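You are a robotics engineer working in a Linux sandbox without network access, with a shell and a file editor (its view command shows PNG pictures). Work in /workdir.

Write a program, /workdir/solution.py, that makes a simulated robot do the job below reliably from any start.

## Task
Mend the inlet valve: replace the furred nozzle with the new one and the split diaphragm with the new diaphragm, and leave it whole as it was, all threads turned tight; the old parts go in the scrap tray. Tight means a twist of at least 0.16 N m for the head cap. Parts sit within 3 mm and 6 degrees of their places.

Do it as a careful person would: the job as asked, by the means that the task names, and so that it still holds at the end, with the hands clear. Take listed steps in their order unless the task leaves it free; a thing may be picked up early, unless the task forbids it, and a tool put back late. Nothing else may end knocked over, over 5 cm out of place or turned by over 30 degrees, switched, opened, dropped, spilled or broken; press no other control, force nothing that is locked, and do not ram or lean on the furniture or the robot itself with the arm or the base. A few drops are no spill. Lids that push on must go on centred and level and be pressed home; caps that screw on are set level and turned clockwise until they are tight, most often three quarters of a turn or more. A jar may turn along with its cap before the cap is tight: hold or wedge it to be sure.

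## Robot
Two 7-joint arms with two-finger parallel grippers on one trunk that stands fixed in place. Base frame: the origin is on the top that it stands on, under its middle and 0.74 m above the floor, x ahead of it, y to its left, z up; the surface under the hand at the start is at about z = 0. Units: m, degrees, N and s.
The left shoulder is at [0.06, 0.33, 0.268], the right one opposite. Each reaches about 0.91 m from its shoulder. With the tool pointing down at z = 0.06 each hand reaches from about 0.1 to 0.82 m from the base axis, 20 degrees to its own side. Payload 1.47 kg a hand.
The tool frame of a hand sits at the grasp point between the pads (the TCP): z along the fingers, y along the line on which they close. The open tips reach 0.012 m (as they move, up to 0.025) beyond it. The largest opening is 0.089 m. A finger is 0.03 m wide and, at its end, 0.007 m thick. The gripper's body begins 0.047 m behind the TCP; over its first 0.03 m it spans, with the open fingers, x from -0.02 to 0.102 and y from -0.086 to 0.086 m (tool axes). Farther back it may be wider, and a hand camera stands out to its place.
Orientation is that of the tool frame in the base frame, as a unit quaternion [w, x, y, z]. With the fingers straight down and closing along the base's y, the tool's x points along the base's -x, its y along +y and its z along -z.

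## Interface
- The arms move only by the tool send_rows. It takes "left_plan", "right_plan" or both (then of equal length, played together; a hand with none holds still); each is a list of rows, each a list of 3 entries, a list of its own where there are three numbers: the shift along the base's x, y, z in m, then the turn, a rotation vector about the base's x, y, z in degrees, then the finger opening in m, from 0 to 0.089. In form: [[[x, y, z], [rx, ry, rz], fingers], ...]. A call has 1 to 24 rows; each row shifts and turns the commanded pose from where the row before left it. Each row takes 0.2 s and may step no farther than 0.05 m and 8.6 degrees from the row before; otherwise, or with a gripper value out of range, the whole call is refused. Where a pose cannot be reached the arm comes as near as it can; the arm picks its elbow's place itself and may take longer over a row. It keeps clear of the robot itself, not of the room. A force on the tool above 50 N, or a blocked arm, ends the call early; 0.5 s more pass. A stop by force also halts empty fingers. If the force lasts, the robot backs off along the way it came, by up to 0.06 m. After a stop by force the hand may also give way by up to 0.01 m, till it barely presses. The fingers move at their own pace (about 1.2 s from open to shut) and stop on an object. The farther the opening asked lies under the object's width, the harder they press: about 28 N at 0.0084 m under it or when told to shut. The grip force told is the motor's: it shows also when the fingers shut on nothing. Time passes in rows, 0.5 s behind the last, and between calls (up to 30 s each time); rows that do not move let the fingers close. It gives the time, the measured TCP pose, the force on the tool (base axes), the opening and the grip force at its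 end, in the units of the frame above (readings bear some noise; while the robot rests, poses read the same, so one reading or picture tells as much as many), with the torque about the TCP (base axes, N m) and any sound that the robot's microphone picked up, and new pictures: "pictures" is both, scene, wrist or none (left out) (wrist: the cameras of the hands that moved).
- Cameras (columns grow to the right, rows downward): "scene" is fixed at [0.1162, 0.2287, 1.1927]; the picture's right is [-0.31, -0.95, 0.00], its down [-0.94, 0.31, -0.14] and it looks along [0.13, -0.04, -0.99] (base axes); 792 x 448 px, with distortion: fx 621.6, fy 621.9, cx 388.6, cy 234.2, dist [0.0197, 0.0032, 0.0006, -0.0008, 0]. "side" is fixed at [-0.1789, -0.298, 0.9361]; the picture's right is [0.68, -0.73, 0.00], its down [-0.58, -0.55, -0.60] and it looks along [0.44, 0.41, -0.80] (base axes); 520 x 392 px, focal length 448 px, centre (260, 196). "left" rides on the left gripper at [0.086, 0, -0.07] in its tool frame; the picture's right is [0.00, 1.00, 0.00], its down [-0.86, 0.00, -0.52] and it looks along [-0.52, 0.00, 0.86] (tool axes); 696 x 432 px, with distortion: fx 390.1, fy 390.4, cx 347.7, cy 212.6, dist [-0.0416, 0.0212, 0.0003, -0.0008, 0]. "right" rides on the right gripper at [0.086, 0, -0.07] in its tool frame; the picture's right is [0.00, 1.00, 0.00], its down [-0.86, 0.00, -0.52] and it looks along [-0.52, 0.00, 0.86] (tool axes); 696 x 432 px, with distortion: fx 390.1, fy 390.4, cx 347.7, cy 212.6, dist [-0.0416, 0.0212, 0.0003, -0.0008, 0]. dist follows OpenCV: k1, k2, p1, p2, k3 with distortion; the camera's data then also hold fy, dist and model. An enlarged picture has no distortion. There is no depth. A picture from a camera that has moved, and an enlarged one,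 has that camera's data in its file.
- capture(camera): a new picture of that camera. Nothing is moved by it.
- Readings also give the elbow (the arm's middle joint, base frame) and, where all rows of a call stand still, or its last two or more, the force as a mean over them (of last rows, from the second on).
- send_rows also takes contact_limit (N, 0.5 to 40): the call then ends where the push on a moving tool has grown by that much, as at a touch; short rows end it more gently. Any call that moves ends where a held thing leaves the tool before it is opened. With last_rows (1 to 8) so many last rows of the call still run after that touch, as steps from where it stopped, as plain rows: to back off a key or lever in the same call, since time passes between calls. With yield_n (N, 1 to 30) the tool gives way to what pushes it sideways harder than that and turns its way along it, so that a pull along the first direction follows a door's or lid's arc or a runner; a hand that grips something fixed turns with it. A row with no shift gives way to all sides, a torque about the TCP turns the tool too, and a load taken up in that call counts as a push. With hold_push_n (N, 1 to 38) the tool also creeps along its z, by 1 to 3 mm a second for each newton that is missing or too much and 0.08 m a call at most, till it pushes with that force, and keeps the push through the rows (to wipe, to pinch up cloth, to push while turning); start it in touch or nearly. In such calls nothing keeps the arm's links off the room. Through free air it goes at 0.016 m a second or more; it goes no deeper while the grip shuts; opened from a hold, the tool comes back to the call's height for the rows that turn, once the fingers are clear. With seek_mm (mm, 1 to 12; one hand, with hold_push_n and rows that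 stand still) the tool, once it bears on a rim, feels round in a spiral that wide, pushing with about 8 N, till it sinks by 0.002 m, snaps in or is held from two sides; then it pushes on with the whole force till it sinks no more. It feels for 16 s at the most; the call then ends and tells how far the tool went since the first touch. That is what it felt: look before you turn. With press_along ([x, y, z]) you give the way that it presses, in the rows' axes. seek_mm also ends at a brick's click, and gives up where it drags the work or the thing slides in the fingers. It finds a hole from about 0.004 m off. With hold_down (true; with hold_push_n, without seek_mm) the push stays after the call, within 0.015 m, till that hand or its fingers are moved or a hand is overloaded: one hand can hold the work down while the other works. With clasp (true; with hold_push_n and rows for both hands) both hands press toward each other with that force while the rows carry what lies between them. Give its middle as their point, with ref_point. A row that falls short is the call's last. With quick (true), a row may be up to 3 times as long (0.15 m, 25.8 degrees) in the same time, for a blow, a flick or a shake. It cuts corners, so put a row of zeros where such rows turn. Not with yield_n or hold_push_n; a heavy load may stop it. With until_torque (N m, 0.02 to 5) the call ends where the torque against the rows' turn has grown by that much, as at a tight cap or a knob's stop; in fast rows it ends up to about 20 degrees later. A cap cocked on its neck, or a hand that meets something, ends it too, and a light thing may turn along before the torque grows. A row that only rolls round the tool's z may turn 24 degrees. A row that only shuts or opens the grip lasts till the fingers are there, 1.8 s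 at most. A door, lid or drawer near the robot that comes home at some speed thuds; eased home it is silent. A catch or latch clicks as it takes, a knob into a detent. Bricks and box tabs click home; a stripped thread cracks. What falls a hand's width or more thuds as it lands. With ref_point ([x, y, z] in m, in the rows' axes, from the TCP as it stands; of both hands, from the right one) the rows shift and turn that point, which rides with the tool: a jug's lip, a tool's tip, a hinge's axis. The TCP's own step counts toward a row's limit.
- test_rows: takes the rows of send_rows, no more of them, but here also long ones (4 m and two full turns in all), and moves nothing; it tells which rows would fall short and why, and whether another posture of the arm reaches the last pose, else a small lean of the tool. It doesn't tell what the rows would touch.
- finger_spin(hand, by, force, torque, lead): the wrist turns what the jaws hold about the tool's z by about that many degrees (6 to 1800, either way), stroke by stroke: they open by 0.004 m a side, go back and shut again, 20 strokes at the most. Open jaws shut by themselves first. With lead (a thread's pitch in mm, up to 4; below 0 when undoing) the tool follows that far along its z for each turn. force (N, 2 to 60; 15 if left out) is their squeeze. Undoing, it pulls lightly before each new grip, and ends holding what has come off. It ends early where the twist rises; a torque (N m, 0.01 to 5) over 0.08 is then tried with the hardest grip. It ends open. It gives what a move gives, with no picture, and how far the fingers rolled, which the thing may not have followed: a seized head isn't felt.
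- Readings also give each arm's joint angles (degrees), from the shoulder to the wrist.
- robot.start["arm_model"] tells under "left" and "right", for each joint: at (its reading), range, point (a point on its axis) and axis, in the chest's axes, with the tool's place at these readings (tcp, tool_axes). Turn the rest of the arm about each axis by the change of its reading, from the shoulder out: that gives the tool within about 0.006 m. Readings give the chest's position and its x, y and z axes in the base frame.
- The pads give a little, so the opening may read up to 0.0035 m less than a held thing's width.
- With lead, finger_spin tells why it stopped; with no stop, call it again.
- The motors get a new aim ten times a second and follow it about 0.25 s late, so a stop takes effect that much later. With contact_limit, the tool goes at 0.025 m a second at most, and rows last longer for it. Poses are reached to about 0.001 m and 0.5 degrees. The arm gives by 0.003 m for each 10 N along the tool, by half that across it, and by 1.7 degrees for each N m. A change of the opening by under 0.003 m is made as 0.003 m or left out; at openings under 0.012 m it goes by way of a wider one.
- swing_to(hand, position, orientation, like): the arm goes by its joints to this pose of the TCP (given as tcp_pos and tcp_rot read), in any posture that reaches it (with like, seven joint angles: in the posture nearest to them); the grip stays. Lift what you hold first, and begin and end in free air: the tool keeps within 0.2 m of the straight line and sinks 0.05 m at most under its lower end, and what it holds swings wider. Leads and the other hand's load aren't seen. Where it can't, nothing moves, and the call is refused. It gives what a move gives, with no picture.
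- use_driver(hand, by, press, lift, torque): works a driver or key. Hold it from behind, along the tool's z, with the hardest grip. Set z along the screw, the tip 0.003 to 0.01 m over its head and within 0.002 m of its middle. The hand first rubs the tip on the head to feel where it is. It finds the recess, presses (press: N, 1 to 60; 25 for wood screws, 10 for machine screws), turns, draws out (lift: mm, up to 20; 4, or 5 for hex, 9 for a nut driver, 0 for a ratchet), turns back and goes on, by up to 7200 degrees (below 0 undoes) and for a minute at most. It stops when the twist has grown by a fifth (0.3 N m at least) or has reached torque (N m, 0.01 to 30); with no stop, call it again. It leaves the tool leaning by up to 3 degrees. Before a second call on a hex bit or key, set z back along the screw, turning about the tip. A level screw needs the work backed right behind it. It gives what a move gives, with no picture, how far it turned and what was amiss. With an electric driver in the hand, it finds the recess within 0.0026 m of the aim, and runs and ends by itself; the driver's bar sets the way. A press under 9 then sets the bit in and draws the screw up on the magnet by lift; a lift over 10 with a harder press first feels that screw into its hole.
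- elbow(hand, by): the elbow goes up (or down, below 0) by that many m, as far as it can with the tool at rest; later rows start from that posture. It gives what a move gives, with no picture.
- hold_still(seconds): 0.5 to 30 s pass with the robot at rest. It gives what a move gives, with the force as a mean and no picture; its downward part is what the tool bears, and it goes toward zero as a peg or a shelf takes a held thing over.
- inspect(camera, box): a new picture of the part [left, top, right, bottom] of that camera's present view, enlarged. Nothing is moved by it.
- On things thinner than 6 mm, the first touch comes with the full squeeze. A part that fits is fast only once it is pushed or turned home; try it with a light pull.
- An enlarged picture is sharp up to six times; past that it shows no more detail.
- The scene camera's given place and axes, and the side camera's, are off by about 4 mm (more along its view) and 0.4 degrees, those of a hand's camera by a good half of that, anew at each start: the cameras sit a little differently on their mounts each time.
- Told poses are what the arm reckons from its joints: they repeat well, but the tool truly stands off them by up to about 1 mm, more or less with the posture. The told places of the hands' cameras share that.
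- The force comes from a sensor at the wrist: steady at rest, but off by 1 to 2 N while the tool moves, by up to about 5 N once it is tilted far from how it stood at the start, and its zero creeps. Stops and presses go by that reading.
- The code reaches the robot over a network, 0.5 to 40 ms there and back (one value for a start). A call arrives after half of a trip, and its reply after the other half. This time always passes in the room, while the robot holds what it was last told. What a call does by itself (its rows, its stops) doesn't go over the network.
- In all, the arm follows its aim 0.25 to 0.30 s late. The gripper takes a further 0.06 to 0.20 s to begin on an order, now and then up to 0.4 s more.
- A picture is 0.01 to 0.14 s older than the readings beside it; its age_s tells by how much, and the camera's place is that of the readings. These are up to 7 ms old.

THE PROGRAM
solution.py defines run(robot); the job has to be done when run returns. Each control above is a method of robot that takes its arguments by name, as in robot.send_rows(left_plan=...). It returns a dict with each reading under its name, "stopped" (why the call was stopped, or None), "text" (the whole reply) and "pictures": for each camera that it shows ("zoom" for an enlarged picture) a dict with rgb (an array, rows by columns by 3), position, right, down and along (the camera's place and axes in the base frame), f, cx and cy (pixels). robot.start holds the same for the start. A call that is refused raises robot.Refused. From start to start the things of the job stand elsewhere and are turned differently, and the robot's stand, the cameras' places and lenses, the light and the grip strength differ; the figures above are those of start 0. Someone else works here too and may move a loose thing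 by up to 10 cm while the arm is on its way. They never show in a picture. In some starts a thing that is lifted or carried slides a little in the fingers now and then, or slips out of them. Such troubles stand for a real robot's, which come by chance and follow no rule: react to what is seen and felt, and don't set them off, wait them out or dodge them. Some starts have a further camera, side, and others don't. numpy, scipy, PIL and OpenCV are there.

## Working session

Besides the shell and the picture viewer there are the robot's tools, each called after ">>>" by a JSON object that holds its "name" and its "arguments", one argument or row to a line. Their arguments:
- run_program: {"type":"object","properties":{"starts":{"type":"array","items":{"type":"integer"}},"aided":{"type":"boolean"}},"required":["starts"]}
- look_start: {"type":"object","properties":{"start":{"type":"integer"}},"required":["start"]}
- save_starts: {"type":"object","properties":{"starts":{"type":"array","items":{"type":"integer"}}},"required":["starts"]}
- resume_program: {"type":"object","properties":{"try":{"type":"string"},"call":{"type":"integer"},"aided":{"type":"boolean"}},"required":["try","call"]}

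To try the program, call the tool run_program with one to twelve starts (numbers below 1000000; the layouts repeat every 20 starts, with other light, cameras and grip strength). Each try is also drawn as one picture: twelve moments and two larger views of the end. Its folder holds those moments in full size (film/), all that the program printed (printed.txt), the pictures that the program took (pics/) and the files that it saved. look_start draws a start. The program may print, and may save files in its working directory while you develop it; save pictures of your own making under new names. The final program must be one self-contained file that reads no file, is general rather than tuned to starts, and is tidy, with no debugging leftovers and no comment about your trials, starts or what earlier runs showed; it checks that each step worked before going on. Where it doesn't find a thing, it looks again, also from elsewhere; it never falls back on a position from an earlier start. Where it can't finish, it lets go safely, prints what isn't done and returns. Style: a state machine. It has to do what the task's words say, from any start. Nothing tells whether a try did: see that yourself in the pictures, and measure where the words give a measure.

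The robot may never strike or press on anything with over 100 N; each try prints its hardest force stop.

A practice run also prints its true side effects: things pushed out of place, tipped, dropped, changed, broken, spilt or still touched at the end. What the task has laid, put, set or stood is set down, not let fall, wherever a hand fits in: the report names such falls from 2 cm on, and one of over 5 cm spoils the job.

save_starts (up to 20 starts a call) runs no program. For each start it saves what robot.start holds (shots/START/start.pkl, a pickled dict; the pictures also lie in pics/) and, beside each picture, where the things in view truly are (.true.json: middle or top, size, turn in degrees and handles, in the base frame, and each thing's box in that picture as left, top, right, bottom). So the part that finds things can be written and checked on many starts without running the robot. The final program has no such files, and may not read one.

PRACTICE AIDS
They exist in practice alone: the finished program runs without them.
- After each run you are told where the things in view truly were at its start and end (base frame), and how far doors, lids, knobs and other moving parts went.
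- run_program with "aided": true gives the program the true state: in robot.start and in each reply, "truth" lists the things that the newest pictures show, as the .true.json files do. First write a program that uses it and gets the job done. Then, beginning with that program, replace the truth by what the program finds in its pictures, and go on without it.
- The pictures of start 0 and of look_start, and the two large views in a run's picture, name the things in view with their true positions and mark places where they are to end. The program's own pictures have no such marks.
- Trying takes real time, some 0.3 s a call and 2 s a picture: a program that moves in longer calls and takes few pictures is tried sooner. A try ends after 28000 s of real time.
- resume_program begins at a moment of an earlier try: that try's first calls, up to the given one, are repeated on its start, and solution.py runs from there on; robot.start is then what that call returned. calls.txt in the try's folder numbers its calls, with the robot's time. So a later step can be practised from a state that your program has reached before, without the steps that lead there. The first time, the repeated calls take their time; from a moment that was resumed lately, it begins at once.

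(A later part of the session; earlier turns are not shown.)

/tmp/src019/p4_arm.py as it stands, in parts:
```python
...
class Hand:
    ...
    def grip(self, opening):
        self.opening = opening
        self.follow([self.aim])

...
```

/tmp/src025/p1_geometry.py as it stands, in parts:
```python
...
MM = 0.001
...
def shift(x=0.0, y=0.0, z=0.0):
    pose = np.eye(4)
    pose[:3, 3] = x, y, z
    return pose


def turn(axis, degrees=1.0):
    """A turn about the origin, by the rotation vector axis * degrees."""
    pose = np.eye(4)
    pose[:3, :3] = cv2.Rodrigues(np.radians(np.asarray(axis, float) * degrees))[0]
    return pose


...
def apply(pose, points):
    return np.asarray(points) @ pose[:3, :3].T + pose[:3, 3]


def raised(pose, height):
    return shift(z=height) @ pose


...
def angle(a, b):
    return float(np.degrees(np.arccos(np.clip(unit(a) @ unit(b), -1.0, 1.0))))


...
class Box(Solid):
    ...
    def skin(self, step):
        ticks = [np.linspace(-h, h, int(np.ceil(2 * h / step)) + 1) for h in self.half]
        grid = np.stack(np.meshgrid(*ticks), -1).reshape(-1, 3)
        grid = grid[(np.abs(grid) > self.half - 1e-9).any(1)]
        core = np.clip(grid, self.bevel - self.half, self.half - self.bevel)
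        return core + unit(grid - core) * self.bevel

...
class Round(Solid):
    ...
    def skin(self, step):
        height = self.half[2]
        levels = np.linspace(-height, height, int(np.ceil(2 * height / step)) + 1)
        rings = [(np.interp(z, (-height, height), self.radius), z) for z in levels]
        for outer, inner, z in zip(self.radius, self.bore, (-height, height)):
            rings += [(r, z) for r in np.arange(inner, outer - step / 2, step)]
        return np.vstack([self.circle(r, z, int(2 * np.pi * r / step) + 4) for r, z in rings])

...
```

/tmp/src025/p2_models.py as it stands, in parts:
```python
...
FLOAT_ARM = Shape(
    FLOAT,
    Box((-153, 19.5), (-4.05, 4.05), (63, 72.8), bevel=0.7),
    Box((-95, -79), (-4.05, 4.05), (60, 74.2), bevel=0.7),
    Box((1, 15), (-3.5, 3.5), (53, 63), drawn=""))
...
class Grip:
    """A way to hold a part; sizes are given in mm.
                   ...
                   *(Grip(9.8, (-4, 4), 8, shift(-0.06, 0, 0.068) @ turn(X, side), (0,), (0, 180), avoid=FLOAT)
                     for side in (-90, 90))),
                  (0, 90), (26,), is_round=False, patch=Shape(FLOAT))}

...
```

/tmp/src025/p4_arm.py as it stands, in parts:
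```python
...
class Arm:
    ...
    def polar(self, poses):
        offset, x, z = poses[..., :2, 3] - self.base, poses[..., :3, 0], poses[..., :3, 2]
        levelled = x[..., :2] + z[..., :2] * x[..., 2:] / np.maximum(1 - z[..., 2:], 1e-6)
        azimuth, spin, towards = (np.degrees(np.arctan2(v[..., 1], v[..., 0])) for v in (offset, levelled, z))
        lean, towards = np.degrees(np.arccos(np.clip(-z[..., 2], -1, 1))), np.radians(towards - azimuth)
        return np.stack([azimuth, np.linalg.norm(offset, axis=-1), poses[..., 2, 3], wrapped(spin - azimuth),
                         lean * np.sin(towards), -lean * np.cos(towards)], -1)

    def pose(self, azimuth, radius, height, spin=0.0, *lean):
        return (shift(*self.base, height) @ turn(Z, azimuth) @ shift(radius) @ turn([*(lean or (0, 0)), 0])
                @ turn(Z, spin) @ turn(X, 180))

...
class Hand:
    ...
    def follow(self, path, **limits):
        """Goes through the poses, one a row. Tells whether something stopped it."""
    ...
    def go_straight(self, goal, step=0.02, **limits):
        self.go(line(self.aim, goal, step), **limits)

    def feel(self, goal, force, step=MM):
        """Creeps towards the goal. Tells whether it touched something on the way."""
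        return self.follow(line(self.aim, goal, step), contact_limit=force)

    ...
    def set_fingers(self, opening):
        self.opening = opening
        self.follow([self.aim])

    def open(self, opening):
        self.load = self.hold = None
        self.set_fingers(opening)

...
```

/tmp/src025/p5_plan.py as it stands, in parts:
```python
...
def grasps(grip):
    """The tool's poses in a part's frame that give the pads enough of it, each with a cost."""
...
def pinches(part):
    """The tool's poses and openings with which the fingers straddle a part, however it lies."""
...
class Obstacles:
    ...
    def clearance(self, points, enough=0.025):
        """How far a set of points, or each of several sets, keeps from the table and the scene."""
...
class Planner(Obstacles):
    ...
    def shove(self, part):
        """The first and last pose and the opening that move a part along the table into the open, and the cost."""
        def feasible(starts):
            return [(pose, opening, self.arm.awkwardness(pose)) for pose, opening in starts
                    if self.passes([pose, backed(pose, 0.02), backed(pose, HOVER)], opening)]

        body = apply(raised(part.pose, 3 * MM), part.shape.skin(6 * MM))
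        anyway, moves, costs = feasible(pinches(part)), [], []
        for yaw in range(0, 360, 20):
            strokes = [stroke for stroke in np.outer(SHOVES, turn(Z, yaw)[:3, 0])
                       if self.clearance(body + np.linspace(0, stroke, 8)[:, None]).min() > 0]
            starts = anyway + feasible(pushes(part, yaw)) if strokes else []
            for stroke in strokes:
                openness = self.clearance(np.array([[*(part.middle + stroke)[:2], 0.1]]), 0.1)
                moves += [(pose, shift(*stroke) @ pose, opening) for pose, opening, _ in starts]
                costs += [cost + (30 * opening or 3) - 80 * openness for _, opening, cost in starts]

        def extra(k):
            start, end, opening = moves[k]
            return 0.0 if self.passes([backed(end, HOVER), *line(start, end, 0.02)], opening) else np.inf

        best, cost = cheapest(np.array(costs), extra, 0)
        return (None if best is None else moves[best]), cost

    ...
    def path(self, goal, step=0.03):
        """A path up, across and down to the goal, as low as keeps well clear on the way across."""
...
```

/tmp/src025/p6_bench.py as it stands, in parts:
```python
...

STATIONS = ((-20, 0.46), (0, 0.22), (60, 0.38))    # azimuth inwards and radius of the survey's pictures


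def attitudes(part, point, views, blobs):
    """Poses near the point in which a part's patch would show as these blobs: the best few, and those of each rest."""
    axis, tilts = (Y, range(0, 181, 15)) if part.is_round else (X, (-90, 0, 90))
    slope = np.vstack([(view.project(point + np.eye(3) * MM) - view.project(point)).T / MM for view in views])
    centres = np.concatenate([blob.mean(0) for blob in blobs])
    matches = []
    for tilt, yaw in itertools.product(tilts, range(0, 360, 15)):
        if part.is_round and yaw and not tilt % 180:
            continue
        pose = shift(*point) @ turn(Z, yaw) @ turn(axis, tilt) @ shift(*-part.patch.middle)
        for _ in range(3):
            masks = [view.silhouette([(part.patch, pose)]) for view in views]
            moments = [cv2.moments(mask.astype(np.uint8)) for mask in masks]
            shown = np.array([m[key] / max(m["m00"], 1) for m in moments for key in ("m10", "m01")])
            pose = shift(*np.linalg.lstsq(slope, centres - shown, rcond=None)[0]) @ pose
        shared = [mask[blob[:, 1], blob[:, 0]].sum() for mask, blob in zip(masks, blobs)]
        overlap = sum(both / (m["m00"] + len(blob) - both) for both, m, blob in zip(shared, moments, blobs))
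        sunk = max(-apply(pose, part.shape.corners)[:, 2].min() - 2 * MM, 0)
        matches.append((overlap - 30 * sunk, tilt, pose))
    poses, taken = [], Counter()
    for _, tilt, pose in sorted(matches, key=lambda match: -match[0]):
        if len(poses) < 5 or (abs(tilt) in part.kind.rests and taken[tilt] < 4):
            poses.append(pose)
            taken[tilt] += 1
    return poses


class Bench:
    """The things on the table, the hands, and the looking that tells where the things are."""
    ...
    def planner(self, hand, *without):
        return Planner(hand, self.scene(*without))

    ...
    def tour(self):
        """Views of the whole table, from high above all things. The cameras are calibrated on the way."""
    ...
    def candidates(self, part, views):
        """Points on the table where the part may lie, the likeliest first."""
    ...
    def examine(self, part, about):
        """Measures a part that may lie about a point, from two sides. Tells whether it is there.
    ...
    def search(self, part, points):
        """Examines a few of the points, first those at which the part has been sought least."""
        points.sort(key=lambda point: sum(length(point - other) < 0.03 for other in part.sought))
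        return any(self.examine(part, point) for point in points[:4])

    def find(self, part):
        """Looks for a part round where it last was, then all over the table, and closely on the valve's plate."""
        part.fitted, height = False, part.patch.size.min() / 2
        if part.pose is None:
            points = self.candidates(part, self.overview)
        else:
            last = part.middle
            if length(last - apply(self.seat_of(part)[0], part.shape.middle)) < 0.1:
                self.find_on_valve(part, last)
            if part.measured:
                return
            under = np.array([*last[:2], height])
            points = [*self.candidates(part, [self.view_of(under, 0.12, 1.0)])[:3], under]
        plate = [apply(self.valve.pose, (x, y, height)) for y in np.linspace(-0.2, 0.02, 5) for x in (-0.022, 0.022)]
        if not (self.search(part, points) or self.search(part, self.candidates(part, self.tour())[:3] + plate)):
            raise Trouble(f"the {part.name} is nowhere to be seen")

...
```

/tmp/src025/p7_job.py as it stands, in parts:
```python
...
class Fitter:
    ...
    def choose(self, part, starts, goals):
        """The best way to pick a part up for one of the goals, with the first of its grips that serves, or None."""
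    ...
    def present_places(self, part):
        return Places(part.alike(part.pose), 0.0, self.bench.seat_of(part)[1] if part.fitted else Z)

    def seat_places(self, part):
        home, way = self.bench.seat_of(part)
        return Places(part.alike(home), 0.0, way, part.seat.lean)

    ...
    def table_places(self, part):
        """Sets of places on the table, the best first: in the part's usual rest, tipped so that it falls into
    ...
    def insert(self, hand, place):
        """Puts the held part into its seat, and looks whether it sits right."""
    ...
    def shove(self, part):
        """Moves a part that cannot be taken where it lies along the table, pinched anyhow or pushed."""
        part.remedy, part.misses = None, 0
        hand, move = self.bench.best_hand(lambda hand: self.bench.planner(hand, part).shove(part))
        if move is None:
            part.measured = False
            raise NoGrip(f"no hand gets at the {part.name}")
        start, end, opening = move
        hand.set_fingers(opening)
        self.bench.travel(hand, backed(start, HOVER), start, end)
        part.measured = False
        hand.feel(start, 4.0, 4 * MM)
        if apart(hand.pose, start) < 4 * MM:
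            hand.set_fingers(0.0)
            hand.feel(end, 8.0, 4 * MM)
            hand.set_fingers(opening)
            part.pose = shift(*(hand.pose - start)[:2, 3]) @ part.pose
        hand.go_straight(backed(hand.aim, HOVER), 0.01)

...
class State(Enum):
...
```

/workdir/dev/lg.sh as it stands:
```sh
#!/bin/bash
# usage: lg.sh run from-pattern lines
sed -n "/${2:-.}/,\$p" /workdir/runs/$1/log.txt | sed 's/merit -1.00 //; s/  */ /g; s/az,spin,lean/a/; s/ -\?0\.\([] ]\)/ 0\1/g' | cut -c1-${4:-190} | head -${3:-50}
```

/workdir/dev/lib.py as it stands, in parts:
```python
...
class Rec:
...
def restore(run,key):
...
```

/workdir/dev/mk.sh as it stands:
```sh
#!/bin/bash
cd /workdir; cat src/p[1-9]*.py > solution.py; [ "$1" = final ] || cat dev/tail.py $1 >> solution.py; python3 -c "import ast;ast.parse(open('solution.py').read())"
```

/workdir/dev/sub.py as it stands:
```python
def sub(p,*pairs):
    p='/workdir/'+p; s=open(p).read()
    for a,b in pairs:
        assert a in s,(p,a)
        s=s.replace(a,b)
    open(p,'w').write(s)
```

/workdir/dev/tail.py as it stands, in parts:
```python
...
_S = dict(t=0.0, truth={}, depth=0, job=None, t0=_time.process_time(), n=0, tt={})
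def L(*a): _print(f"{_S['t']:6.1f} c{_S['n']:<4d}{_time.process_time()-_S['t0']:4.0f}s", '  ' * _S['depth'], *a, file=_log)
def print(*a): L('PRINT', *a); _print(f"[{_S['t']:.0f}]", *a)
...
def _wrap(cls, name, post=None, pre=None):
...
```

View /tmp/a.png

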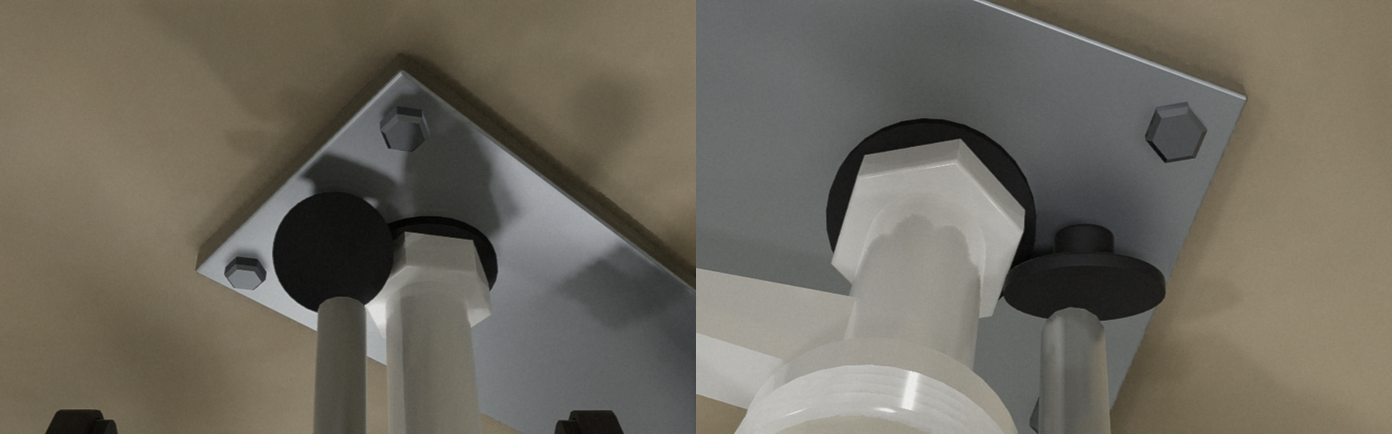

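```bash
cd /workdir; python3 - <<'E'
import sys; sys.path.insert(0,'dev')
from sub import sub
sub('src/p5_plan.py',('''        anyway, moves, costs = feasible(pinches(part)), [], []
''','''        anyway, moves, costs, least = feasible(pinches(part)), [], [], min(self.clearance(body) - MM, 0)
'''),('''np.linspace(0, stroke, 8)[:, None]).min() > 0]''','''np.linspace(0, stroke, 8)[:, None]).min() > least]'''))
sub('src/p6_bench.py',('''(X, (-90, 0, 90))''','''(X, (-139, -90, 0, 90, 139))'''),
('''        plate = [apply(self.valve.pose, (x, y, height)) for y in np.linspace(-0.2, 0.02, 5) for x in (-0.022, 0.022)]
        if not (self.search(part, points) or self.search(part, self.candidates(part, self.tour())[:3] + plate)):
''','''        nooks = [apply(self.valve.pose, nook + height * Z) for nook in NOOKS]
        if not (self.search(part, points) or self.search(part, self.candidates(part, self.tour())[:3] + nooks)):
'''),
('''then all over the table, and closely on the valve's plate."""''','''then all over the table, and closely in the valve's nooks."""'''),
('''STATIONS = ((-20, 0.46), (0, 0.22), (60, 0.38))    # azimuth inwards and radius of the survey's pictures
''','''STATIONS = ((-20, 0.46), (0, 0.22), (60, 0.38))    # azimuth inwards and radius of the survey's pictures
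NOOKS = np.array([(0, -0.155, 0.11),               # on the float's shelf and on the plate, in the valve's frame
                  *((x, y, 0) for y in np.linspace(-0.2, 0.02, 5) for x in (-0.022, 0.022))])
'''))
sub('src/p2_models.py',('''                     for side in (-90, 90))),
                  (0, 90), (26,),''','''                     for side in (-90, 90)),
                   *(Grip(53, (-15, 15), 16, shift(0.037, 0, 0.0265) @ turn(X, side), (0,), (0, 180),
                          avoid=FLOAT_ARM.solids[1]) for side in (-90, 90))),
                  (0, 90, 139), (26,),'''))
E
cat > dev/t46.py <<'E'
exec(open('/workdir/dev/lib.py').read())
def pol(h,pose): return f"{h.side} p={pose[:3, 3] * 1000} a={h.arm.polar(pose)[[0, 3, 4, 5]].round()}"
job=restore('025_start80','SHOVE new diaphragm'); b=job.bench; p=b.new_diaphragm
for h in b.hands:
    pl=b.planner(h,p); print('own',pl.clearance(apply(raised(p.pose,3*MM),p.shape.skin(6*MM))))
    t=time.time(); m,c=pl.shove(p); print(m and (pol(h,m[0]),(m[1]-m[0])[:2,3]*1000,m[2]),c,time.time()-t)
job=restore('025_start69','FIND float arm'); b=job.bench; p=b.float; f=job.fitter
print([len(grasps(g)[0]) for g in p.kind.grips])
R=Rec('025_start69')
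for k in (55,103,1099):
    vs=list(R[k]['views']); b.view_of=lambda *a: vs.pop(0); p.measured=False
    about=apply(R[k]['start'],p.patch.middle); about[2]=.0265; t=time.time()
    M=[]; m0=Bench.measure; b.measure=lambda *a: (M.append(m0(b,*a)),M[-1])[1]
    print(b.examine(p,about),p.middle*1000,angle(p.pose[:3,2],Z),max(x.merit for x in M),time.time()-t)
t=time.time(); print(f.choose(p,f.present_places(p),f.seat_places(p)))
for pl in f.table_places(p):
    k=f.choose(p,f.present_places(p),pl); print(len(pl.poses),round(angle(pl.poses[0][:3,2],Z)),k and (pol(k.hand,k.tool),k.grip.width,k.cost),time.time()-t)
    if k: break
E
python3 dev/t46.py
```

```text
own -0.001816290081381653
None inf 3.1961779594421387
own -0.001816290081381653
('left p=[332.65 223.47  35.28] a=[-21. -84. -60.  -7.]', array([-14.76,  83.71]), np.float64(0.036251328753675836)) -2.8576358118193212 3.3580503463745117
[536, 130, 130, 138, 138]
True [ 417.93 -304.58   30.2 ] 139.00000000000014 0.6843513799674141 10.309035778045654
True [ 418.16 -304.26   30.2 ] 138.99999999999991 0.42992300075103024 39.42025113105774
True [ 418.2  -304.53   30.2 ] 139.0000000000001 0.6940448554311713 10.51308012008667
None
192 0 None 0.8454611301422119
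384 26 None 1.8476760387420654
1 90 ('right p=[ 445.31 -399.46   54.59] a=[-10. -57.  27. -41.]', np.float64(0.053), np.float64(6.663324220969064)) 7.464740753173828
```

```bash
cd /workdir; sed -n 354,361p runs/025_start80/calls.txt | cut -c1-420; ls runs/025_start80
```

```text
354 663.2 s test_rows
355 666.8 s send_rows
356 670.0 s send_rows
357 671.6 s send_rows
358 672.7 s send_rows
359 673.9 s send_rows
360 675.6 s send_rows
361 676.0 s test_rows
calls.txt
film
film.png
fits.pkl
keys.pkl
log.txt
pics
printed.txt
snaps.pkl
solution.py
```

```bash
cd /workdir; cat > /tmp/r.py <<'E'
_RESUME=('025_start80',352)
_wrap(Hand,'set_fingers',lambda r,h,o: _S.get('state') is State.SHOVE and L('fingers',o,h.width,h.force,h.pose[:3,3]*1000,_S['text'][:300].replace('\n',' ')))
_wrap(Hand,'feel',lambda r,h,*a: _S.get('state') is State.SHOVE and L(_S['text'][-500:].replace('\n',' ')))
_cnt=[0]
def _STOP(st,th):
    _cnt[0]+=st is State.SHOVE
    return _cnt[0]>3 or th.name=='head cap'
E
dev/mk.sh /tmp/r.py
```

```text
(no output)
```

>>> {"name": "resume_program", "arguments": {
  "try": "025_start80",
  "call": 352,
  "aided": true
}}

```text
start 80: the program ran to its end; ended at 820 s after 74 calls; force stops 0; side effects: none; picture: runs/026_start80/film.png
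truly, at the start (base frame, m): new nozzle middle [0.488, 0.216, 0.014], turned -126.0 degrees; new diaphragm middle [0.261, 0.242, 0.007], turned 151.0 degrees; float arm middle [0.33, 0.077, 0.147], turned -90.0 degrees; pivot pin middle [0.327, 0.115, 0.177], turned -90.0 degrees; head cap middle [0.33, 0.175, 0.141], turned -90.0 degrees; scrap tray top [0.253, -0.18, 0.004], turned -87.0 degrees; leaflet middle [0.519, 0.473, 0.133], turned -89.0 degrees; spares block middle [0.267, 0.379, 0.009], turned -100.0 degrees; scrap tray middle [0.253, -0.18, 0.015], turned -87.0 degrees
truly, at the end (base frame, m): new nozzle middle [0.33, 0.175, 0.127], turned -95.0 degrees; seat ring middle [0.33, 0.175, 0.133], turned -90.0 degrees; new diaphragm middle [0.323, 0.213, 0.017], turned -74.0 degrees; float arm middle [0.368, -0.045, 0.027], turned -127.0 degrees; pivot pin middle [0.472, 0.097, 0.007], turned -165.0 degrees; head cap middle [0.306, 0.56, 0.029], turned 6.0 degrees; furred nozzle middle [0.262, -0.215, 0.018], turned -1.0 degrees; split diaphragm middle [0.254, -0.145, 0.011], turned -56.0 degrees; scrap tray top [0.244, -0.181, 0.004], turned -83.0 degrees; spares block middle [0.267, 0.379, 0.009], turned -100.0 degrees; leaflet middle [0.519, 0.473, 0.133], turned -89.0 degrees; scrap tray middle [0.244, -0.181, 0.015], turned -83.0 degrees
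[642] Could not fit the new diaphragm: no grip suits the new diaphragm as it is.
[642] Could not put the new diaphragm aside: no grip suits the new diaphragm as it is.
[708] Could not fit the new diaphragm: no grip suits the new diaphragm as it is.
[708] Could not put the new diaphragm aside: no grip suits the new diaphragm as it is.
[770] Could not fit the new diaphragm: no grip suits the new diaphragm as it is.
[770] Could not put the new diaphragm aside: no grip suits the new diaphragm as it is.
[820] Could not fit the new diaphragm: no grip suits the new diaphragm as it is.
[820] Could not put the new diaphragm aside: no grip suits the new diaphragm as it is.
```

```bash
cd /workdir; grep -vE "choose|last fit|PRINT|==" runs/026_start80/log.txt | sed 's/  */ /g' | cut -c1-560 | head -40
```

```text
 641.5 c353 9s shove None inf
 641.5 c353 12s shove ('left p=[325.9 226.8 35.3] az,spin,lean=[-21. -84. -60. -7.]', array([-14.8, 83.7]), 39) -3.0
 654.2 c354 12s fingers 0.03936180464578314 0.0395 [-0.8 0.5 -0.7] [280.2 167.7 309.8] time_s: 654.2 left_tcp_pos: [0.2802, 0.1677, 0.3098] left_tcp_rot: [0.001, -0.342, 0.94, 0.001] left_ft_force: [-0.8, 0.5, -0.7] left_mean force: [-0.61, 0.7, -0.87] left_torque: [-0.08, -0.13, 0.01] left_grip_width: 0.0395 left_grip_force: 0.0 left_joint angles: [31.9, -40.9, 3.3, 138.2, 1.9, 82.7,
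 661.0 c357 12s feel False left [-1.1 0.2 -0.3] F [-1. 0.2 0.3] left p=[324.8 227. 35. ] az,spin,lean=[-21. -84. -59. -7.]
 661.0 c357 12s ft_elbow: [0.2091, 0.2899, 0.5221] right_tcp_pos: [0.3007, -0.674, 0.4201] right_tcp_rot: [0.002, 0.887, -0.462, -0.002] right_ft_force: [0.4, 0.5, 0.2] right_torque: [-0.09, 0.05, 0.0] right_grip_width: 0.0288 right_grip_force: 0.0 right_joint angles: [-15.3, -10.7, -34.2, 94.5, -6.3, 94.5, 5.4] right_elbow: [0.041, -0.355, 0.5639] left joints allow a turn about the tool's z of: [0.0, -350.0] chest position: [0.0001, 0.0001, 0.268] chest axes: [[1.0, 0.0, 0.0], [0.0, 1.0, 0.0], [0.0, 0.0, 1.0]]
 662.5 c358 12s fingers 0.0 0.016 [14.8 -6.6 -0.2] [333.2 225.6 35.4] time_s: 662.5 left_tcp_pos: [0.3332, 0.2256, 0.0354] left_tcp_rot: [-0.388, -0.533, 0.686, -0.307] left_ft_force: [14.8, -6.6, -0.2] left_mean force: [7.98, -3.79, -0.71] left_torque: [0.14, 0.05, 0.45] left_grip_width: 0.016 left_grip_force: 27.7 left_joint angles: [28.1, 22.9, -40.9, 145.9, 64.5, 
 663.6 c359 12s feel True left [ 22.4 -85. 0.1] F [-0.5 -0.7 0.9] left p=[333.5 225.5 35.4] az,spin,lean=[-21. -83. -59. -7.]
 663.6 c359 12s rque: [-0.08, 0.04, 0.0] right_grip_width: 0.0288 right_grip_force: 0.0 right_joint angles: [-15.3, -10.7, -34.2, 94.5, -6.3, 94.5, 5.4] right_elbow: [0.041, -0.355, 0.5639] left joints allow a turn about the tool's z of: [0.0, -350.0] chest position: [0.0001, 0.0001, 0.268] chest axes: [[1.0, 0.0, 0.0], [0.0, 1.0, 0.0], [0.0, 0.0, 1.0]] stopped in row 3 (left hand): the force on the tool changed by as much as was asked; the commanded pose now lies on the row's line, as far along as the tool got
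 664.8 c360 12s fingers 0.03936180464578314 0.0395 [-1. 0.1 -0.2] [333.6 225.5 35.4] time_s: 664.8 left_tcp_pos: [0.3336, 0.2255, 0.0354] left_tcp_rot: [-0.386, -0.534, 0.687, -0.306] left_ft_force: [-1.0, 0.1, -0.2] left_mean force: [-1.13, 0.22, 0.02] left_torque: [-0.05, -0.07, 0.13] left_grip_width: 0.0395 left_grip_force: 0.0 left_joint angles: [28.1, 22.6, -40.7, 146.0, 64.5, 
 675.4 c366 13s examine new diaphragm [361.4 122.9 6.5]
 686.1 c374 25s examined new diaphragm False #0.. 34:0.03 35:0.04 33:0.03 38:0.03 37:0.03 134:0.04 128:0.04 135:0.05 131:0.04 174:0.13 0:0.09 135:0.18 [38 fits, best 0.61] err [ 0.8 1.9 -2.2] tilt 135/135 yaw 49.7|-130/-47.0
 686.1 c374 25s examine new diaphragm [330.1 203.8 6.5]
 708.5 c383 39s examined new diaphragm True #38.. 23:0.04 30:0.11 16:0.11 29:0.18 31:0.19 0:0.15 166:0.06 126:0.04 127:0.04 129:0.04 133:0.05 135:0.76 135:0.76 [40 fits, best 0.92] err [-0.3 -0.4 -2.2] tilt 135/135 yaw 36.3|-144/-47.0
 708.5 c383 49s shove None inf
 708.5 c383 51s shove ('left p=[333.1 222.7 35.3] az,spin,lean=[-21. -84. -60. -7.]', array([-14.8, 83.7]), 38) -2.7
 735.5 c384 51s fingers 0.037977097690981364 0.0375 [-1. 0.5 -0.4] [299.2 186.8 209.8] time_s: 735.5 left_tcp_pos: [0.2992, 0.1868, 0.2098] left_tcp_rot: [-0.003, -0.174, 0.985, 0.001] left_ft_force: [-1.0, 0.5, -0.4] left_mean force: [-0.99, 0.6, -0.45] left_torque: [-0.07, -0.16, 0.0] left_grip_width: 0.0375 left_grip_force: 0.1 left_joint angles: [30.4, -38.0, 0.4, 152.9, 0.4, 65.4
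 742.8 c387 51s feel False left [-0.4 -0.1 0.1] F [-1.1 0.8 0.4] left p=[332.7 222.6 35.4] az,spin,lean=[-22. -83. -60. -7.]
 742.8 c387 51s left_elbow: [0.211, 0.2991, 0.523] right_tcp_pos: [0.3007, -0.674, 0.4201] right_tcp_rot: [0.002, 0.887, -0.462, -0.002] right_ft_force: [0.3, 0.5, 0.1] right_torque: [-0.09, 0.02, 0.0] right_grip_width: 0.0288 right_grip_force: 0.0 right_joint angles: [-15.3, -10.7, -34.2, 94.5, -6.3, 94.5, 5.4] right_elbow: [0.041, -0.355, 0.5639] left joints allow a turn about the tool's z of: [0.0, -350.0] chest position: [0.0001, 0.0001, 0.268] chest axes: [[1.0, 0.0, 0.0], [0.0, 1.0, 0.0], [0.0, 0.0, 1.0]]
 744.2 c388 51s fingers 0.0 0.014 [-2. 6.7 13.5] [334.5 225.5 38.8] time_s: 744.2 left_tcp_pos: [0.3345, 0.2255, 0.0388] left_tcp_rot: [-0.396, -0.527, 0.686, -0.307] left_ft_force: [-2.0, 6.7, 13.5] left_mean force: [-2.31, 4.75, 8.3] left_torque: [0.0, -0.05, 0.12] left_grip_width: 0.014 left_grip_force: 27.6 left_joint angles: [22.7, 21.8, -35.8, 145.1, 62.5, 78.
 745.3 c389 51s feel True left [ 16.3 -80.8 3.7] F [-1.2 0.6 2. ] left p=[334.7 225.6 39. ] az,spin,lean=[-21. -84. -59. -6.]
 745.3 c389 51s ue: [-0.09, 0.03, -0.01] right_grip_width: 0.0288 right_grip_force: 0.1 right_joint angles: [-15.3, -10.7, -34.2, 94.5, -6.3, 94.5, 5.4] right_elbow: [0.041, -0.355, 0.5639] left joints allow a turn about the tool's z of: [0.0, -350.0] chest position: [0.0001, 0.0001, 0.268] chest axes: [[1.0, 0.0, 0.0], [0.0, 1.0, 0.0], [0.0, 0.0, 1.0]] stopped in row 3 (left hand): the force on the tool changed by as much as was asked; the commanded pose now lies on the row's line, as far along as the tool got
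 746.7 c390 51s fingers 0.037977097690981364 0.038 [-1.1 0.7 0.4] [334.7 225.6 38.8] time_s: 746.7 left_tcp_pos: [0.3347, 0.2256, 0.0388] left_tcp_rot: [-0.395, -0.525, 0.687, -0.31] left_ft_force: [-1.1, 0.7, 0.4] left_mean force: [-1.06, 0.71, 0.83] left_torque: [0.0, -0.12, 0.16] left_grip_width: 0.038 left_grip_force: 0.0 left_joint angles: [22.4, 21.7, -35.7, 145.2, 62.5, 78.8,
 757.0 c396 52s examine new diaphragm [329.5 206.5 6.5]
 769.8 c405 58s examined new diaphragm True #78.. 135:0.72 135:0.71 121:0.34 135:0.71 127:0.40 135:0.70 20:0.29 158:0.37 [12 fits, best 0.77] err [ 0.3 -0.1 -2.2] tilt 135/134 yaw 42.0|-138/-57.0
 769.8 c405 67s shove None inf
 769.8 c405 70s shove ('left p=[331. 218.6 38.3] az,spin,lean=[-22. 97. -40. -5.]', array([-14.8, 83.7]), 39) -4.3
 788.7 c406 70s fingers 0.03863855096845505 0.0387 [-0.6 1. -0.5] [298.7 190.6 209.9] time_s: 788.7 left_tcp_pos: [0.2987, 0.1906, 0.2099] left_tcp_rot: [-0.004, -0.173, 0.985, 0.0] left_ft_force: [-0.6, 1.0, -0.5] left_mean force: [-0.81, 1.08, -0.56] left_torque: [-0.17, -0.08, 0.0] left_grip_width: 0.0387 left_grip_force: 0.1 left_joint angles: [31.2, -38.5, -1.1, 153.2, -0.3, 65.
 800.2 c410 70s feel False left [-0.8 -0.5 0. ] F [-0.9 0.8 0. ] left p=[330.2 218.1 38.3] az,spin,lean=[-23. 97. -39. -5.]
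 800.2 c410 70s elbow: [0.1219, 0.3319, 0.559] right_tcp_pos: [0.3007, -0.674, 0.4201] right_tcp_rot: [0.002, 0.887, -0.462, -0.002] right_ft_force: [0.2, 0.4, 0.1] right_torque: [-0.08, 0.01, -0.01] right_grip_width: 0.0288 right_grip_force: 0.0 right_joint angles: [-15.3, -10.7, -34.2, 94.5, -6.3, 94.5, 5.4] right_elbow: [0.041, -0.355, 0.5639] left joints allow a turn about the tool's z of: [200.0, -140.0] chest position: [0.0001, 0.0001, 0.268] chest axes: [[1.0, 0.0, 0.0], [0.0, 1.0, 0.0], [0.0, 0.0, 1.0]]
 801.8 c411 70s fingers 0.0 0.0155 [ 0.5 -0.2 2.8] [331.5 218. 39. ] time_s: 801.8 left_tcp_pos: [0.3315, 0.218, 0.039] left_tcp_rot: [0.205, 0.747, 0.572, -0.269] left_ft_force: [0.5, -0.2, 2.8] left_mean force: [-0.46, 0.45, 1.26] left_torque: [-0.05, -0.1, 0.14] left_grip_width: 0.0155 left_grip_force: 28.1 left_joint angles: [-10.8, 1.9, 10.8, 155.8, 53.6, 49.2, 
 802.9 c412 71s feel True left [ 15.3 -84.3 0.6] F [ 0.2 -0.2 0.8] left p=[331.5 218. 38.9] az,spin,lean=[-22. 97. -39. -5.]
 802.9 c412 71s ue: [-0.08, 0.01, 0.0] right_grip_width: 0.0288 right_grip_force: 0.0 right_joint angles: [-15.3, -10.7, -34.2, 94.5, -6.3, 94.5, 5.4] right_elbow: [0.041, -0.355, 0.5639] left joints allow a turn about the tool's z of: [200.0, -140.0] chest position: [0.0001, 0.0001, 0.268] chest axes: [[1.0, 0.0, 0.0], [0.0, 1.0, 0.0], [0.0, 0.0, 1.0]] stopped in row 3 (left hand): the force on the tool changed by as much as was asked; the commanded pose now lies on the row's line, as far along as the tool got
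 804.3 c413 71s fingers 0.03863855096845505 0.0387 [-1. 0.5 0.1] [330.8 217.7 37.8] time_s: 804.3 left_tcp_pos: [0.3308, 0.2177, 0.0378] left_tcp_rot: [0.206, 0.747, 0.573, -0.269] left_ft_force: [-1.0, 0.5, 0.1] left_mean force: [-0.67, 0.64, 0.55] left_torque: [-0.06, -0.09, 0.12] left_grip_width: 0.0387 left_grip_force: 0.0 left_joint angles: [-10.7, 2.1, 10.8, 155.9, 53.9, 49.0
 810.4 c418 71s examine new diaphragm [323.7 212.5 6.5]
 819.8 c426 77s examined new diaphragm True #90.. 47:0.44 47:0.44 135:0.71 135:0.72 135:0.72 135:0.71 135:0.72 0:0.21 169:0.29 [14 fits, best 0.81] err [ 0.2 0. -2.2] tilt 135/134 yaw 41.6|-138/-74.0
 819.8 c426 83s rss 192
```

```bash
cd /workdir; python3 - <<'E'
import sys; sys.path.insert(0,'dev')
from sub import sub
sub('src/p7_job.py',('''            hand.set_fingers(0.0)
            hand.feel(end, 8.0, 4 * MM)
''','''            lift = 5 * MM if opening else 0.0
            hand.set_fingers(0.0)
            hand.go_straight(raised(start, lift))
            hand.feel(raised(end, lift), 8.0, 4 * MM)
'''))
sub('src/p7_job.py',('''            hand.go_straight(raised(start, lift))
''','''            hand.follow([raised(start, lift)] * 3)
'''))
E
sed -i "s/,_S\['text'\]\[:300\].replace('\\\\n',' ')//; /_S\['text'\]\[-500/d" /tmp/r.py; cat /tmp/r.py; dev/mk.sh /tmp/r.py
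```

```text
_RESUME=('025_start80',352)
_wrap(Hand,'set_fingers',lambda r,h,o: _S.get('state') is State.SHOVE and L('fingers',o,h.width,h.force,h.pose[:3,3]*1000))
_cnt=[0]
def _STOP(st,th):
    _cnt[0]+=st is State.SHOVE
    return _cnt[0]>3 or th.name=='head cap'
```

>>> {"name": "resume_program", "arguments": {
  "try": "025_start80",
  "call": 352,
  "aided": true
}}

```text
start 80: the program ran to its end; ended at 864 s after 110 calls; force stops 0; side effects: none; picture: runs/027_start80/film.png
truly, at the start (base frame, m): new nozzle middle [0.488, 0.216, 0.014], turned -126.0 degrees; new diaphragm middle [0.261, 0.242, 0.007], turned 151.0 degrees; float arm middle [0.33, 0.077, 0.147], turned -90.0 degrees; pivot pin middle [0.327, 0.115, 0.177], turned -90.0 degrees; head cap middle [0.33, 0.175, 0.141], turned -90.0 degrees; scrap tray top [0.253, -0.18, 0.004], turned -87.0 degrees; leaflet middle [0.519, 0.473, 0.133], turned -89.0 degrees; spares block middle [0.267, 0.379, 0.009], turned -100.0 degrees; scrap tray middle [0.253, -0.18, 0.015], turned -87.0 degrees
truly, at the end (base frame, m): seat ring middle [0.33, 0.175, 0.133], turned -90.0 degrees; new diaphragm middle [0.331, 0.174, 0.148], turned 78.0 degrees; float arm middle [0.368, -0.045, 0.027], turned -127.0 degrees; pivot pin middle [0.472, 0.097, 0.007], turned -165.0 degrees; head cap middle [0.306, 0.56, 0.029], turned 6.0 degrees; furred nozzle middle [0.262, -0.215, 0.018], turned -1.0 degrees; split diaphragm middle [0.254, -0.145, 0.011], turned -56.0 degrees; scrap tray top [0.244, -0.181, 0.004], turned -83.0 degrees; spares block middle [0.267, 0.379, 0.009], turned -100.0 degrees; scrap tray middle [0.244, -0.181, 0.015], turned -83.0 degrees; leaflet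 middle [0.519, 0.473, 0.133], turned -89.0 degrees
[642] Could not fit the new diaphragm: no grip suits the new diaphragm as it is.
[642] Could not put the new diaphragm aside: no grip suits the new diaphragm as it is.
[697] Could not fit the new diaphragm: no grip suits the new diaphragm as it is.
[754] Could not put the new diaphragm aside: the new diaphragm is not where it was.
[768] Could not fit the new diaphragm: no grip suits the new diaphragm as it is.
```

```bash
cd /workdir; dev/lg.sh 025_start83 "== FIT pivot" 24 200; echo; dev/lg.sh 025_start88 "DROP furred" 62 170 | grep -v "last fit"
```

```text
1114.0 c640 202s == FIT pivot pin
1114.0 c640 203s choose pivot pin right p=[555.9 -28.6 26.9] a=[31. 27. 0 0.] hold [29. 0 20.5] pitch 90 w13 cost 3.3
1114.0 c640 203s last fit #264 sup 0.65 share 0.22 moved [-0.6 0.3 0 0. 0 0. ]
1114.0 c640 203s PRINT Could not fit the pivot pin: no clear path for the right hand.
1114.0 c640 203s == FIT pivot pin
1114.0 c640 205s choose pivot pin left p=[555.9 -28.6 26.9] a=[-36. 94. 0 -0.] hold [29. 0 20.5] pitch 90 w13 cost 3.6
1124.0 c642 205s last fit #264 sup 0.65 share 0.22 moved [-0.6 0.3 0 0. 0 0. ]
1124.0 c642 205s PRINT Could not fit the pivot pin: no clear path for the left hand.
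1124.0 c642 205s == SHOVE pivot pin
1124.0 c642 213s shove ('right p=[575.6 -2.9 32.6] a=[ 32. 13. 7. -29.]', array([ 79.9, -29.1]), 25) -6.3
1124.0 c642 217s shove ('left p=[572.1 -1.6 31.7] a=[-33. -87. 20. 1.]', array([-65.1, -54.6]), 21) -6.0
1148.8 c647 217s feel False left [ 0.5 0.1 0 ] F [ 0 -1.4 -0.4] right p=[576.1 -2.8 32.6] a=[ 32. 13. 7. -29.]
1155.2 c649 217s feel False left [-0.5 -0.6 -0.5] F [ 0.1 -1.3 -0.2] right p=[655. -32.6 32.1] a=[ 27. 18. 9. -28.]
1157.9 c651 217s == FIND pivot pin
1161.7 c655 217s examine pivot pin [649.6 -40.4 6.4]
1171.8 c663 224s examined pivot pin True #265.. 90:0.89 90:0.89 90:0.90 90:0.88 90:0.89 90:0.54 90:0.54 8:0.02 [15 fits, best 0.90] err [ 0.5 -1. -0.6] tilt 90/90 yaw -131.6|48/-42.0
1171.8 c663 224s == FIT pivot pin
1171.8 c663 225s choose pivot pin right p=[635.2 -56.4 26.9] a=[25. 23. 0 0.] hold [26. 0 20.5] pitch 90 w13 cost 2.8
1185.3 c667 225s sight_loose pivot pin #280 sup 0.90 share 1.00 merit 0.90 moved [ 0.3 0 0. 0 0. -0.3] err [ 0.7 -0.9 -0.6] tilt 90/90 yaw 49.8|48/-42.0
1190.3 c670 225s closed pivot pin w=12.8 F=[ 0.6 -0.2 0.2]
1191.5 c671 226s place right p=[301.7 14.6 197.5] a=[ 55. -55. 0 -0.] tilt 90
1197.7 c675 226s sight_seat pivot pin #281 sup 0.87 share 0.28 moved [-1.3 0.4 0 0. 0 0. ] valve err [-0.3 0.1] yaw 0.06
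1197.7 c676 226s sight_load pivot pin #282 sup 0.90 share 1.00 moved [-0. 0.1 -0.3 0 2.2 0 ] err [ 0 -0.3 0 ] tilt 90/90 yaw 10.5|0/-90.0 
1210.1 c679 226s feel True left [-1.6 -0.5 0 ] F [0.1 0 0. ] right p=[301.7 14.5 197.5] a=[ 55. -55. 0 0.]

 442.4 c253 88s DROP furred nozzle at [ 249.3 -206.7 223.1] row 11/23
 444.0 c254 88s SOUND heard thud
 446.6 c256 88s PRINT Could not put the furred nozzle in the scrap tray: the furred nozzle slipped out of the fingers.
 446.6 c256 88s == FIND furred nozzle
 450.1 c260 88s examine furred nozzle [ 257.6 -190. 8. ]
 458.0 c268 95s examined furred nozzle True #83.. 90:0.68 90:0.71 90:0.67 90:0.66 90:0.64 90:0.35 90:0.41 11:0.08 [15 fits, best 0.72] err [ 0.8 -0.6 0 ] tilt 90/90 yaw 1
 458.0 c268 95s == SCRAP furred nozzle
 458.0 c268 99s choose furred nozzle None
 458.0 c268 99s PRINT Could not put the furred nozzle in the scrap tray: no grip suits the furred nozzle as it is.
 458.0 c268 99s == PUT_ASIDE furred nozzle
 458.0 c268 102s choose furred nozzle None
 458.0 c268 106s choose furred nozzle None
 458.0 c268 106s PRINT Could not put the furred nozzle aside: no grip suits the furred nozzle as it is.
 458.0 c268 106s == SHOVE furred nozzle
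 458.0 c268 107s shove None inf
 458.0 c268 108s shove None inf
 458.0 c268 108s PRINT Could not shove the furred nozzle into the open: no hand gets at the furred nozzle.
 458.0 c268 108s == FIND furred nozzle
 482.2 c272 108s examine furred nozzle [ 257.4 -189.6 8. ]
 489.5 c280 115s examined furred nozzle True #98.. 90:0.74 90:0.74 129:0.07 68:0.30 66:0.34 90:0.69 90:0.74 99:0.33 11:0.07 [13 fits, best 0.83] err [ 0.4 -0.6 0 ] tilt 9
 489.5 c280 115s == PUT_ASIDE float arm
 489.5 c280 117s choose float arm right p=[ 404. -243.9 43.3] a=[14. 91. 0 -0.] hold [49. 0 6.2] pitch 0 w54 cost 0.8
 504.3 c284 117s sight_loose float arm #111 sup 0.98 share 0.70 merit 0.94 moved [ 0 -0.2 0 0. 0 0.1] err [ 0.3 -0.7 0.1] tilt 0/0 yaw -75.0|0/-75.0
 509.3 c287 117s closed float arm w=54.1 F=[-0.4 -0.2 0.6]
 510.4 c288 117s place right p=[ 403.7 -243.3 43.3] a=[14. 91. 0 0.] tilt 0
 512.5 c292 117s sight_load float arm #112 sup 0.84 share 0.50 moved [ 0 -0.5 -0.9 0 1. 0 ] err [ 0.1 -0.9 0.2] tilt 0/0 yaw -75.3|17/-75.0 
 517.0 c294 117s feel True left [0. 0.1 6.1] F [ 0.6 -0.1 0.7] right p=[ 403.7 -243.2 43.4] a=[14. 91. 0 0.]
 521.0 c298 117s sight_loose float arm #113 sup 0.99 share 0.70 merit 0.97 moved [ 0 -0.2 0 0. 0 -0.1] err [ 0 -1.2 0.1] tilt 0/0 yaw -75.1|0/-75.0
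 521.0 c298 117s == PUT_ASIDE pivot pin
 521.0 c298 119s choose pivot pin None
 521.0 c298 122s choose pivot pin None
 521.0 c298 124s choose pivot pin None
 521.0 c298 124s PRINT Could not put the pivot pin aside: no grip suits the pivot pin as it is.
 521.0 c298 124s == SHOVE pivot pin
 521.0 c298 125s shove None inf
 521.0 c298 127s shove None inf
 521.0 c298 127s PRINT Could not shove the pivot pin into the open: no hand gets at the pivot pin.
 521.0 c298 127s == FIND pivot pin
 535.6 c302 127s examine pivot pin [ 250.4 -166.1 6.4]
 543.1 c310 134s examined pivot pin True #114.. 90:0.90 90:0.90 90:0.90 106:0.42 90:0.91 90:0.91 90:0.22 9:0.03 [14 fits, best 0.91] err [ 0.3 0.1 -0.6] tilt 90/90 yaw -2
 543.1 c310 134s == PUT_ASIDE furred nozzle
 543.1 c310 138s choose furred nozzle None
 543.1 c310 142s choose furred nozzle None
 543.1 c310 142s PRINT Could not put the furred nozzle aside: no grip suits the furred nozzle as it is.
 543.1 c310 142s == SHOVE furred nozzle
 543.1 c310 144s shove ('right p=[ 256.6 -185.5 32.5] a=[ 36. 39. -19. 23.]', array([ 38.3, -32.1]), 35) -5.7
 543.1 c310 147s shove ('left p=[ 254.7 -190.7 31.8] a=[-69. -51. -15. -13.]', array([ 38.3, -32.1]), 36) -2.9
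 570.9 c314 147s feel False left [-0.4 0.2 -0.1] F [0. 0.1 0.4] right p=[ 256.2 -185.3 32.4] a=[ 36. 39. -19. 23.]
 575.3 c316 147s feel False left [ 0.2 -0.3 -0.1] F [-0.1 0.4 0.5] right p=[ 295.1 -217.9 32.4] a=[ 25. 50. -23. 20.]
 578.0 c318 147s == FIND furred nozzle
 582.5 c322 147s examine furred nozzle [ 291.5 -224.1 8. ]
 589.4 c330 154s examined furred nozzle True #128.. 90:0.81 90:0.81 90:0.81 90:0.81 90:0.81 90:0.36 90:0.40 6:0.10 [15 fits, best 0.81] err [ 0.2 -1. 0 ] tilt 90/90 yaw -
 589.4 c330 154s == PUT_ASIDE float arm
 589.4 c330 156s choose float arm right p=[ 403.6 -243.5 43.3] a=[14. 91. 0 -0.] hold [49. 0 6.2] pitch 0 w54 cost 0.9
 604.1 c334 156s sight_loose float arm #143 sup 0.98 share 0.70 merit 0.91 moved [-0.2 0.2 0 0. 0 0.1] err [-0.1 -1. 0.1] tilt 0/0 yaw -75.0|0/-75.0
```

```bash
cd /workdir; dev/lg.sh 025_start88 "604.1 c334" 22 190; dev/lg.sh 025_start87 "== FIT new diaph" 3 190
```

```text
 604.1 c334 156s sight_loose float arm #143 sup 0.98 share 0.70 merit 0.91 moved [-0.2 0.2 0 0. 0 0.1] err [-0.1 -1. 0.1] tilt 0/0 yaw -75.0|0/-75.0
 609.1 c337 156s closed float arm w=54.1 F=[0.1 0.2 0.8]
 610.3 c338 156s place right p=[ 436.5 -259.4 43.3] a=[ 11. 109. 0 -0.] tilt 0
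 612.5 c342 156s sight_load float arm #144 sup 0.38 share 0.70 moved [ 0.1 0.5 11.6 0 4.9 0 ] err [ 1.7 -1.8 16. ] tilt 5/2 yaw -60.2|-62/-60.0 | CHANGED from err [ 0.2 -1.8 27.5] tilt 0/2 y
 614.0 c343 156s last fit #144 sup 0.38 share 0.70 moved [ 0.1 0.5 11.6 0 4.9 0 ]
 614.0 c343 156s PRINT Could not put the float arm aside: something is in the way of the float arm.
 614.0 c343 156s == PUT_ASIDE float arm
 614.0 c343 156s place right p=[ 303.9 -543.1 58.9] a=[-41. 57. -4. 3.] tilt 0
 619.2 c347 157s sight_load float arm #145 sup 0.54 share 0.75 moved [-0.1 -0.4 -0.3 0 6.8 0 ] err [-1.3 -1.9 16.4] tilt 7/3 yaw -164.8|-165/-164.0 | CHANGED from err [-1. -1.9 16.1] tilt 0/
 621.4 c348 157s last fit #145 sup 0.54 share 0.75 moved [-0.1 -0.4 -0.3 0 6.8 0 ]
 621.4 c348 157s PRINT Could not put the float arm aside: something is in the way of the float arm.
 621.4 c348 157s == PUT_ASIDE float arm
 621.4 c348 157s place right p=[ 505. -489.6 63.8] a=[-20. 95. -12. -1.] tilt 0
 624.9 c352 157s sight_load float arm #146 sup 0.60 share 0.74 moved [-0.1 0.1 4.9 0 -2.9 0 ] err [ 0.7 0.1 10.5] tilt 3/10 yaw -104.6|72/-104.0 | CHANGED from err [ 0.4 -0.1 15.5] tilt 1/10
 631.2 c357 157s sight_loose float arm #147 sup 0.99 share 0.71 merit 0.93 moved [-0.9 4.7 0 0. 0 0.2] err [ 0.1 -0.3 0.1] tilt 0/0 yaw -104.8|0/-105.0
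 631.2 c357 157s == SCRAP furred nozzle
 631.2 c357 158s choose furred nozzle right p=[ 295.4 -229.8 31.5] a=[ 23. -77. 29. 7.] hold [ 5.5 0 23.9] pitch 60 w16 cost 1.9
 638.3 c361 159s sight_loose furred nozzle #148 sup 0.89 share 1.00 merit 0.89 moved [-0.1 0 0. 0 0. -0.1] err [ 0.1 -1. 0 ] tilt 90/90 yaw 121.7|-54/-144.0
 643.3 c364 159s closed furred nozzle w=15.5 F=[0.1 0.6 0.5]
 644.5 c365 159s place right p=[ 215.1 -313.3 35.5] a=[ 6. -6. 3. 30.] tilt 90
 648.2 c369 159s sight_loose scrap tray #149 sup 0.73 share 0.78 merit 0.73 moved [ 0.6 -0.3 0 0. 0 -0.6] err [1. 0.1 0 ] tilt 0/0 yaw 97.9|0/-82.0
 648.2 c370 160s sight_load furred nozzle #150 sup 0.93 share 1.00 moved [0.2 0 1.4 0 1.5 0 ] err [-0.3 -0.1 1.7] tilt 90/89 yaw 82.8|-0/-96.0 
 593.7 c332 128s == FIT new diaphragm
 593.7 c332 129s choose new diaphragm None
 593.7 c332 129s last fit #159 sup 0.89 share 0.66 moved [-0. 0 0. 0 0. 0]
```

```bash
cd /workdir; dev/mk.sh dev/inj2.py; rm -rf /tmp/src028; cp -r src /tmp/src028; awk 'length>120' src/*.py | wc -l
```

```text
0
```

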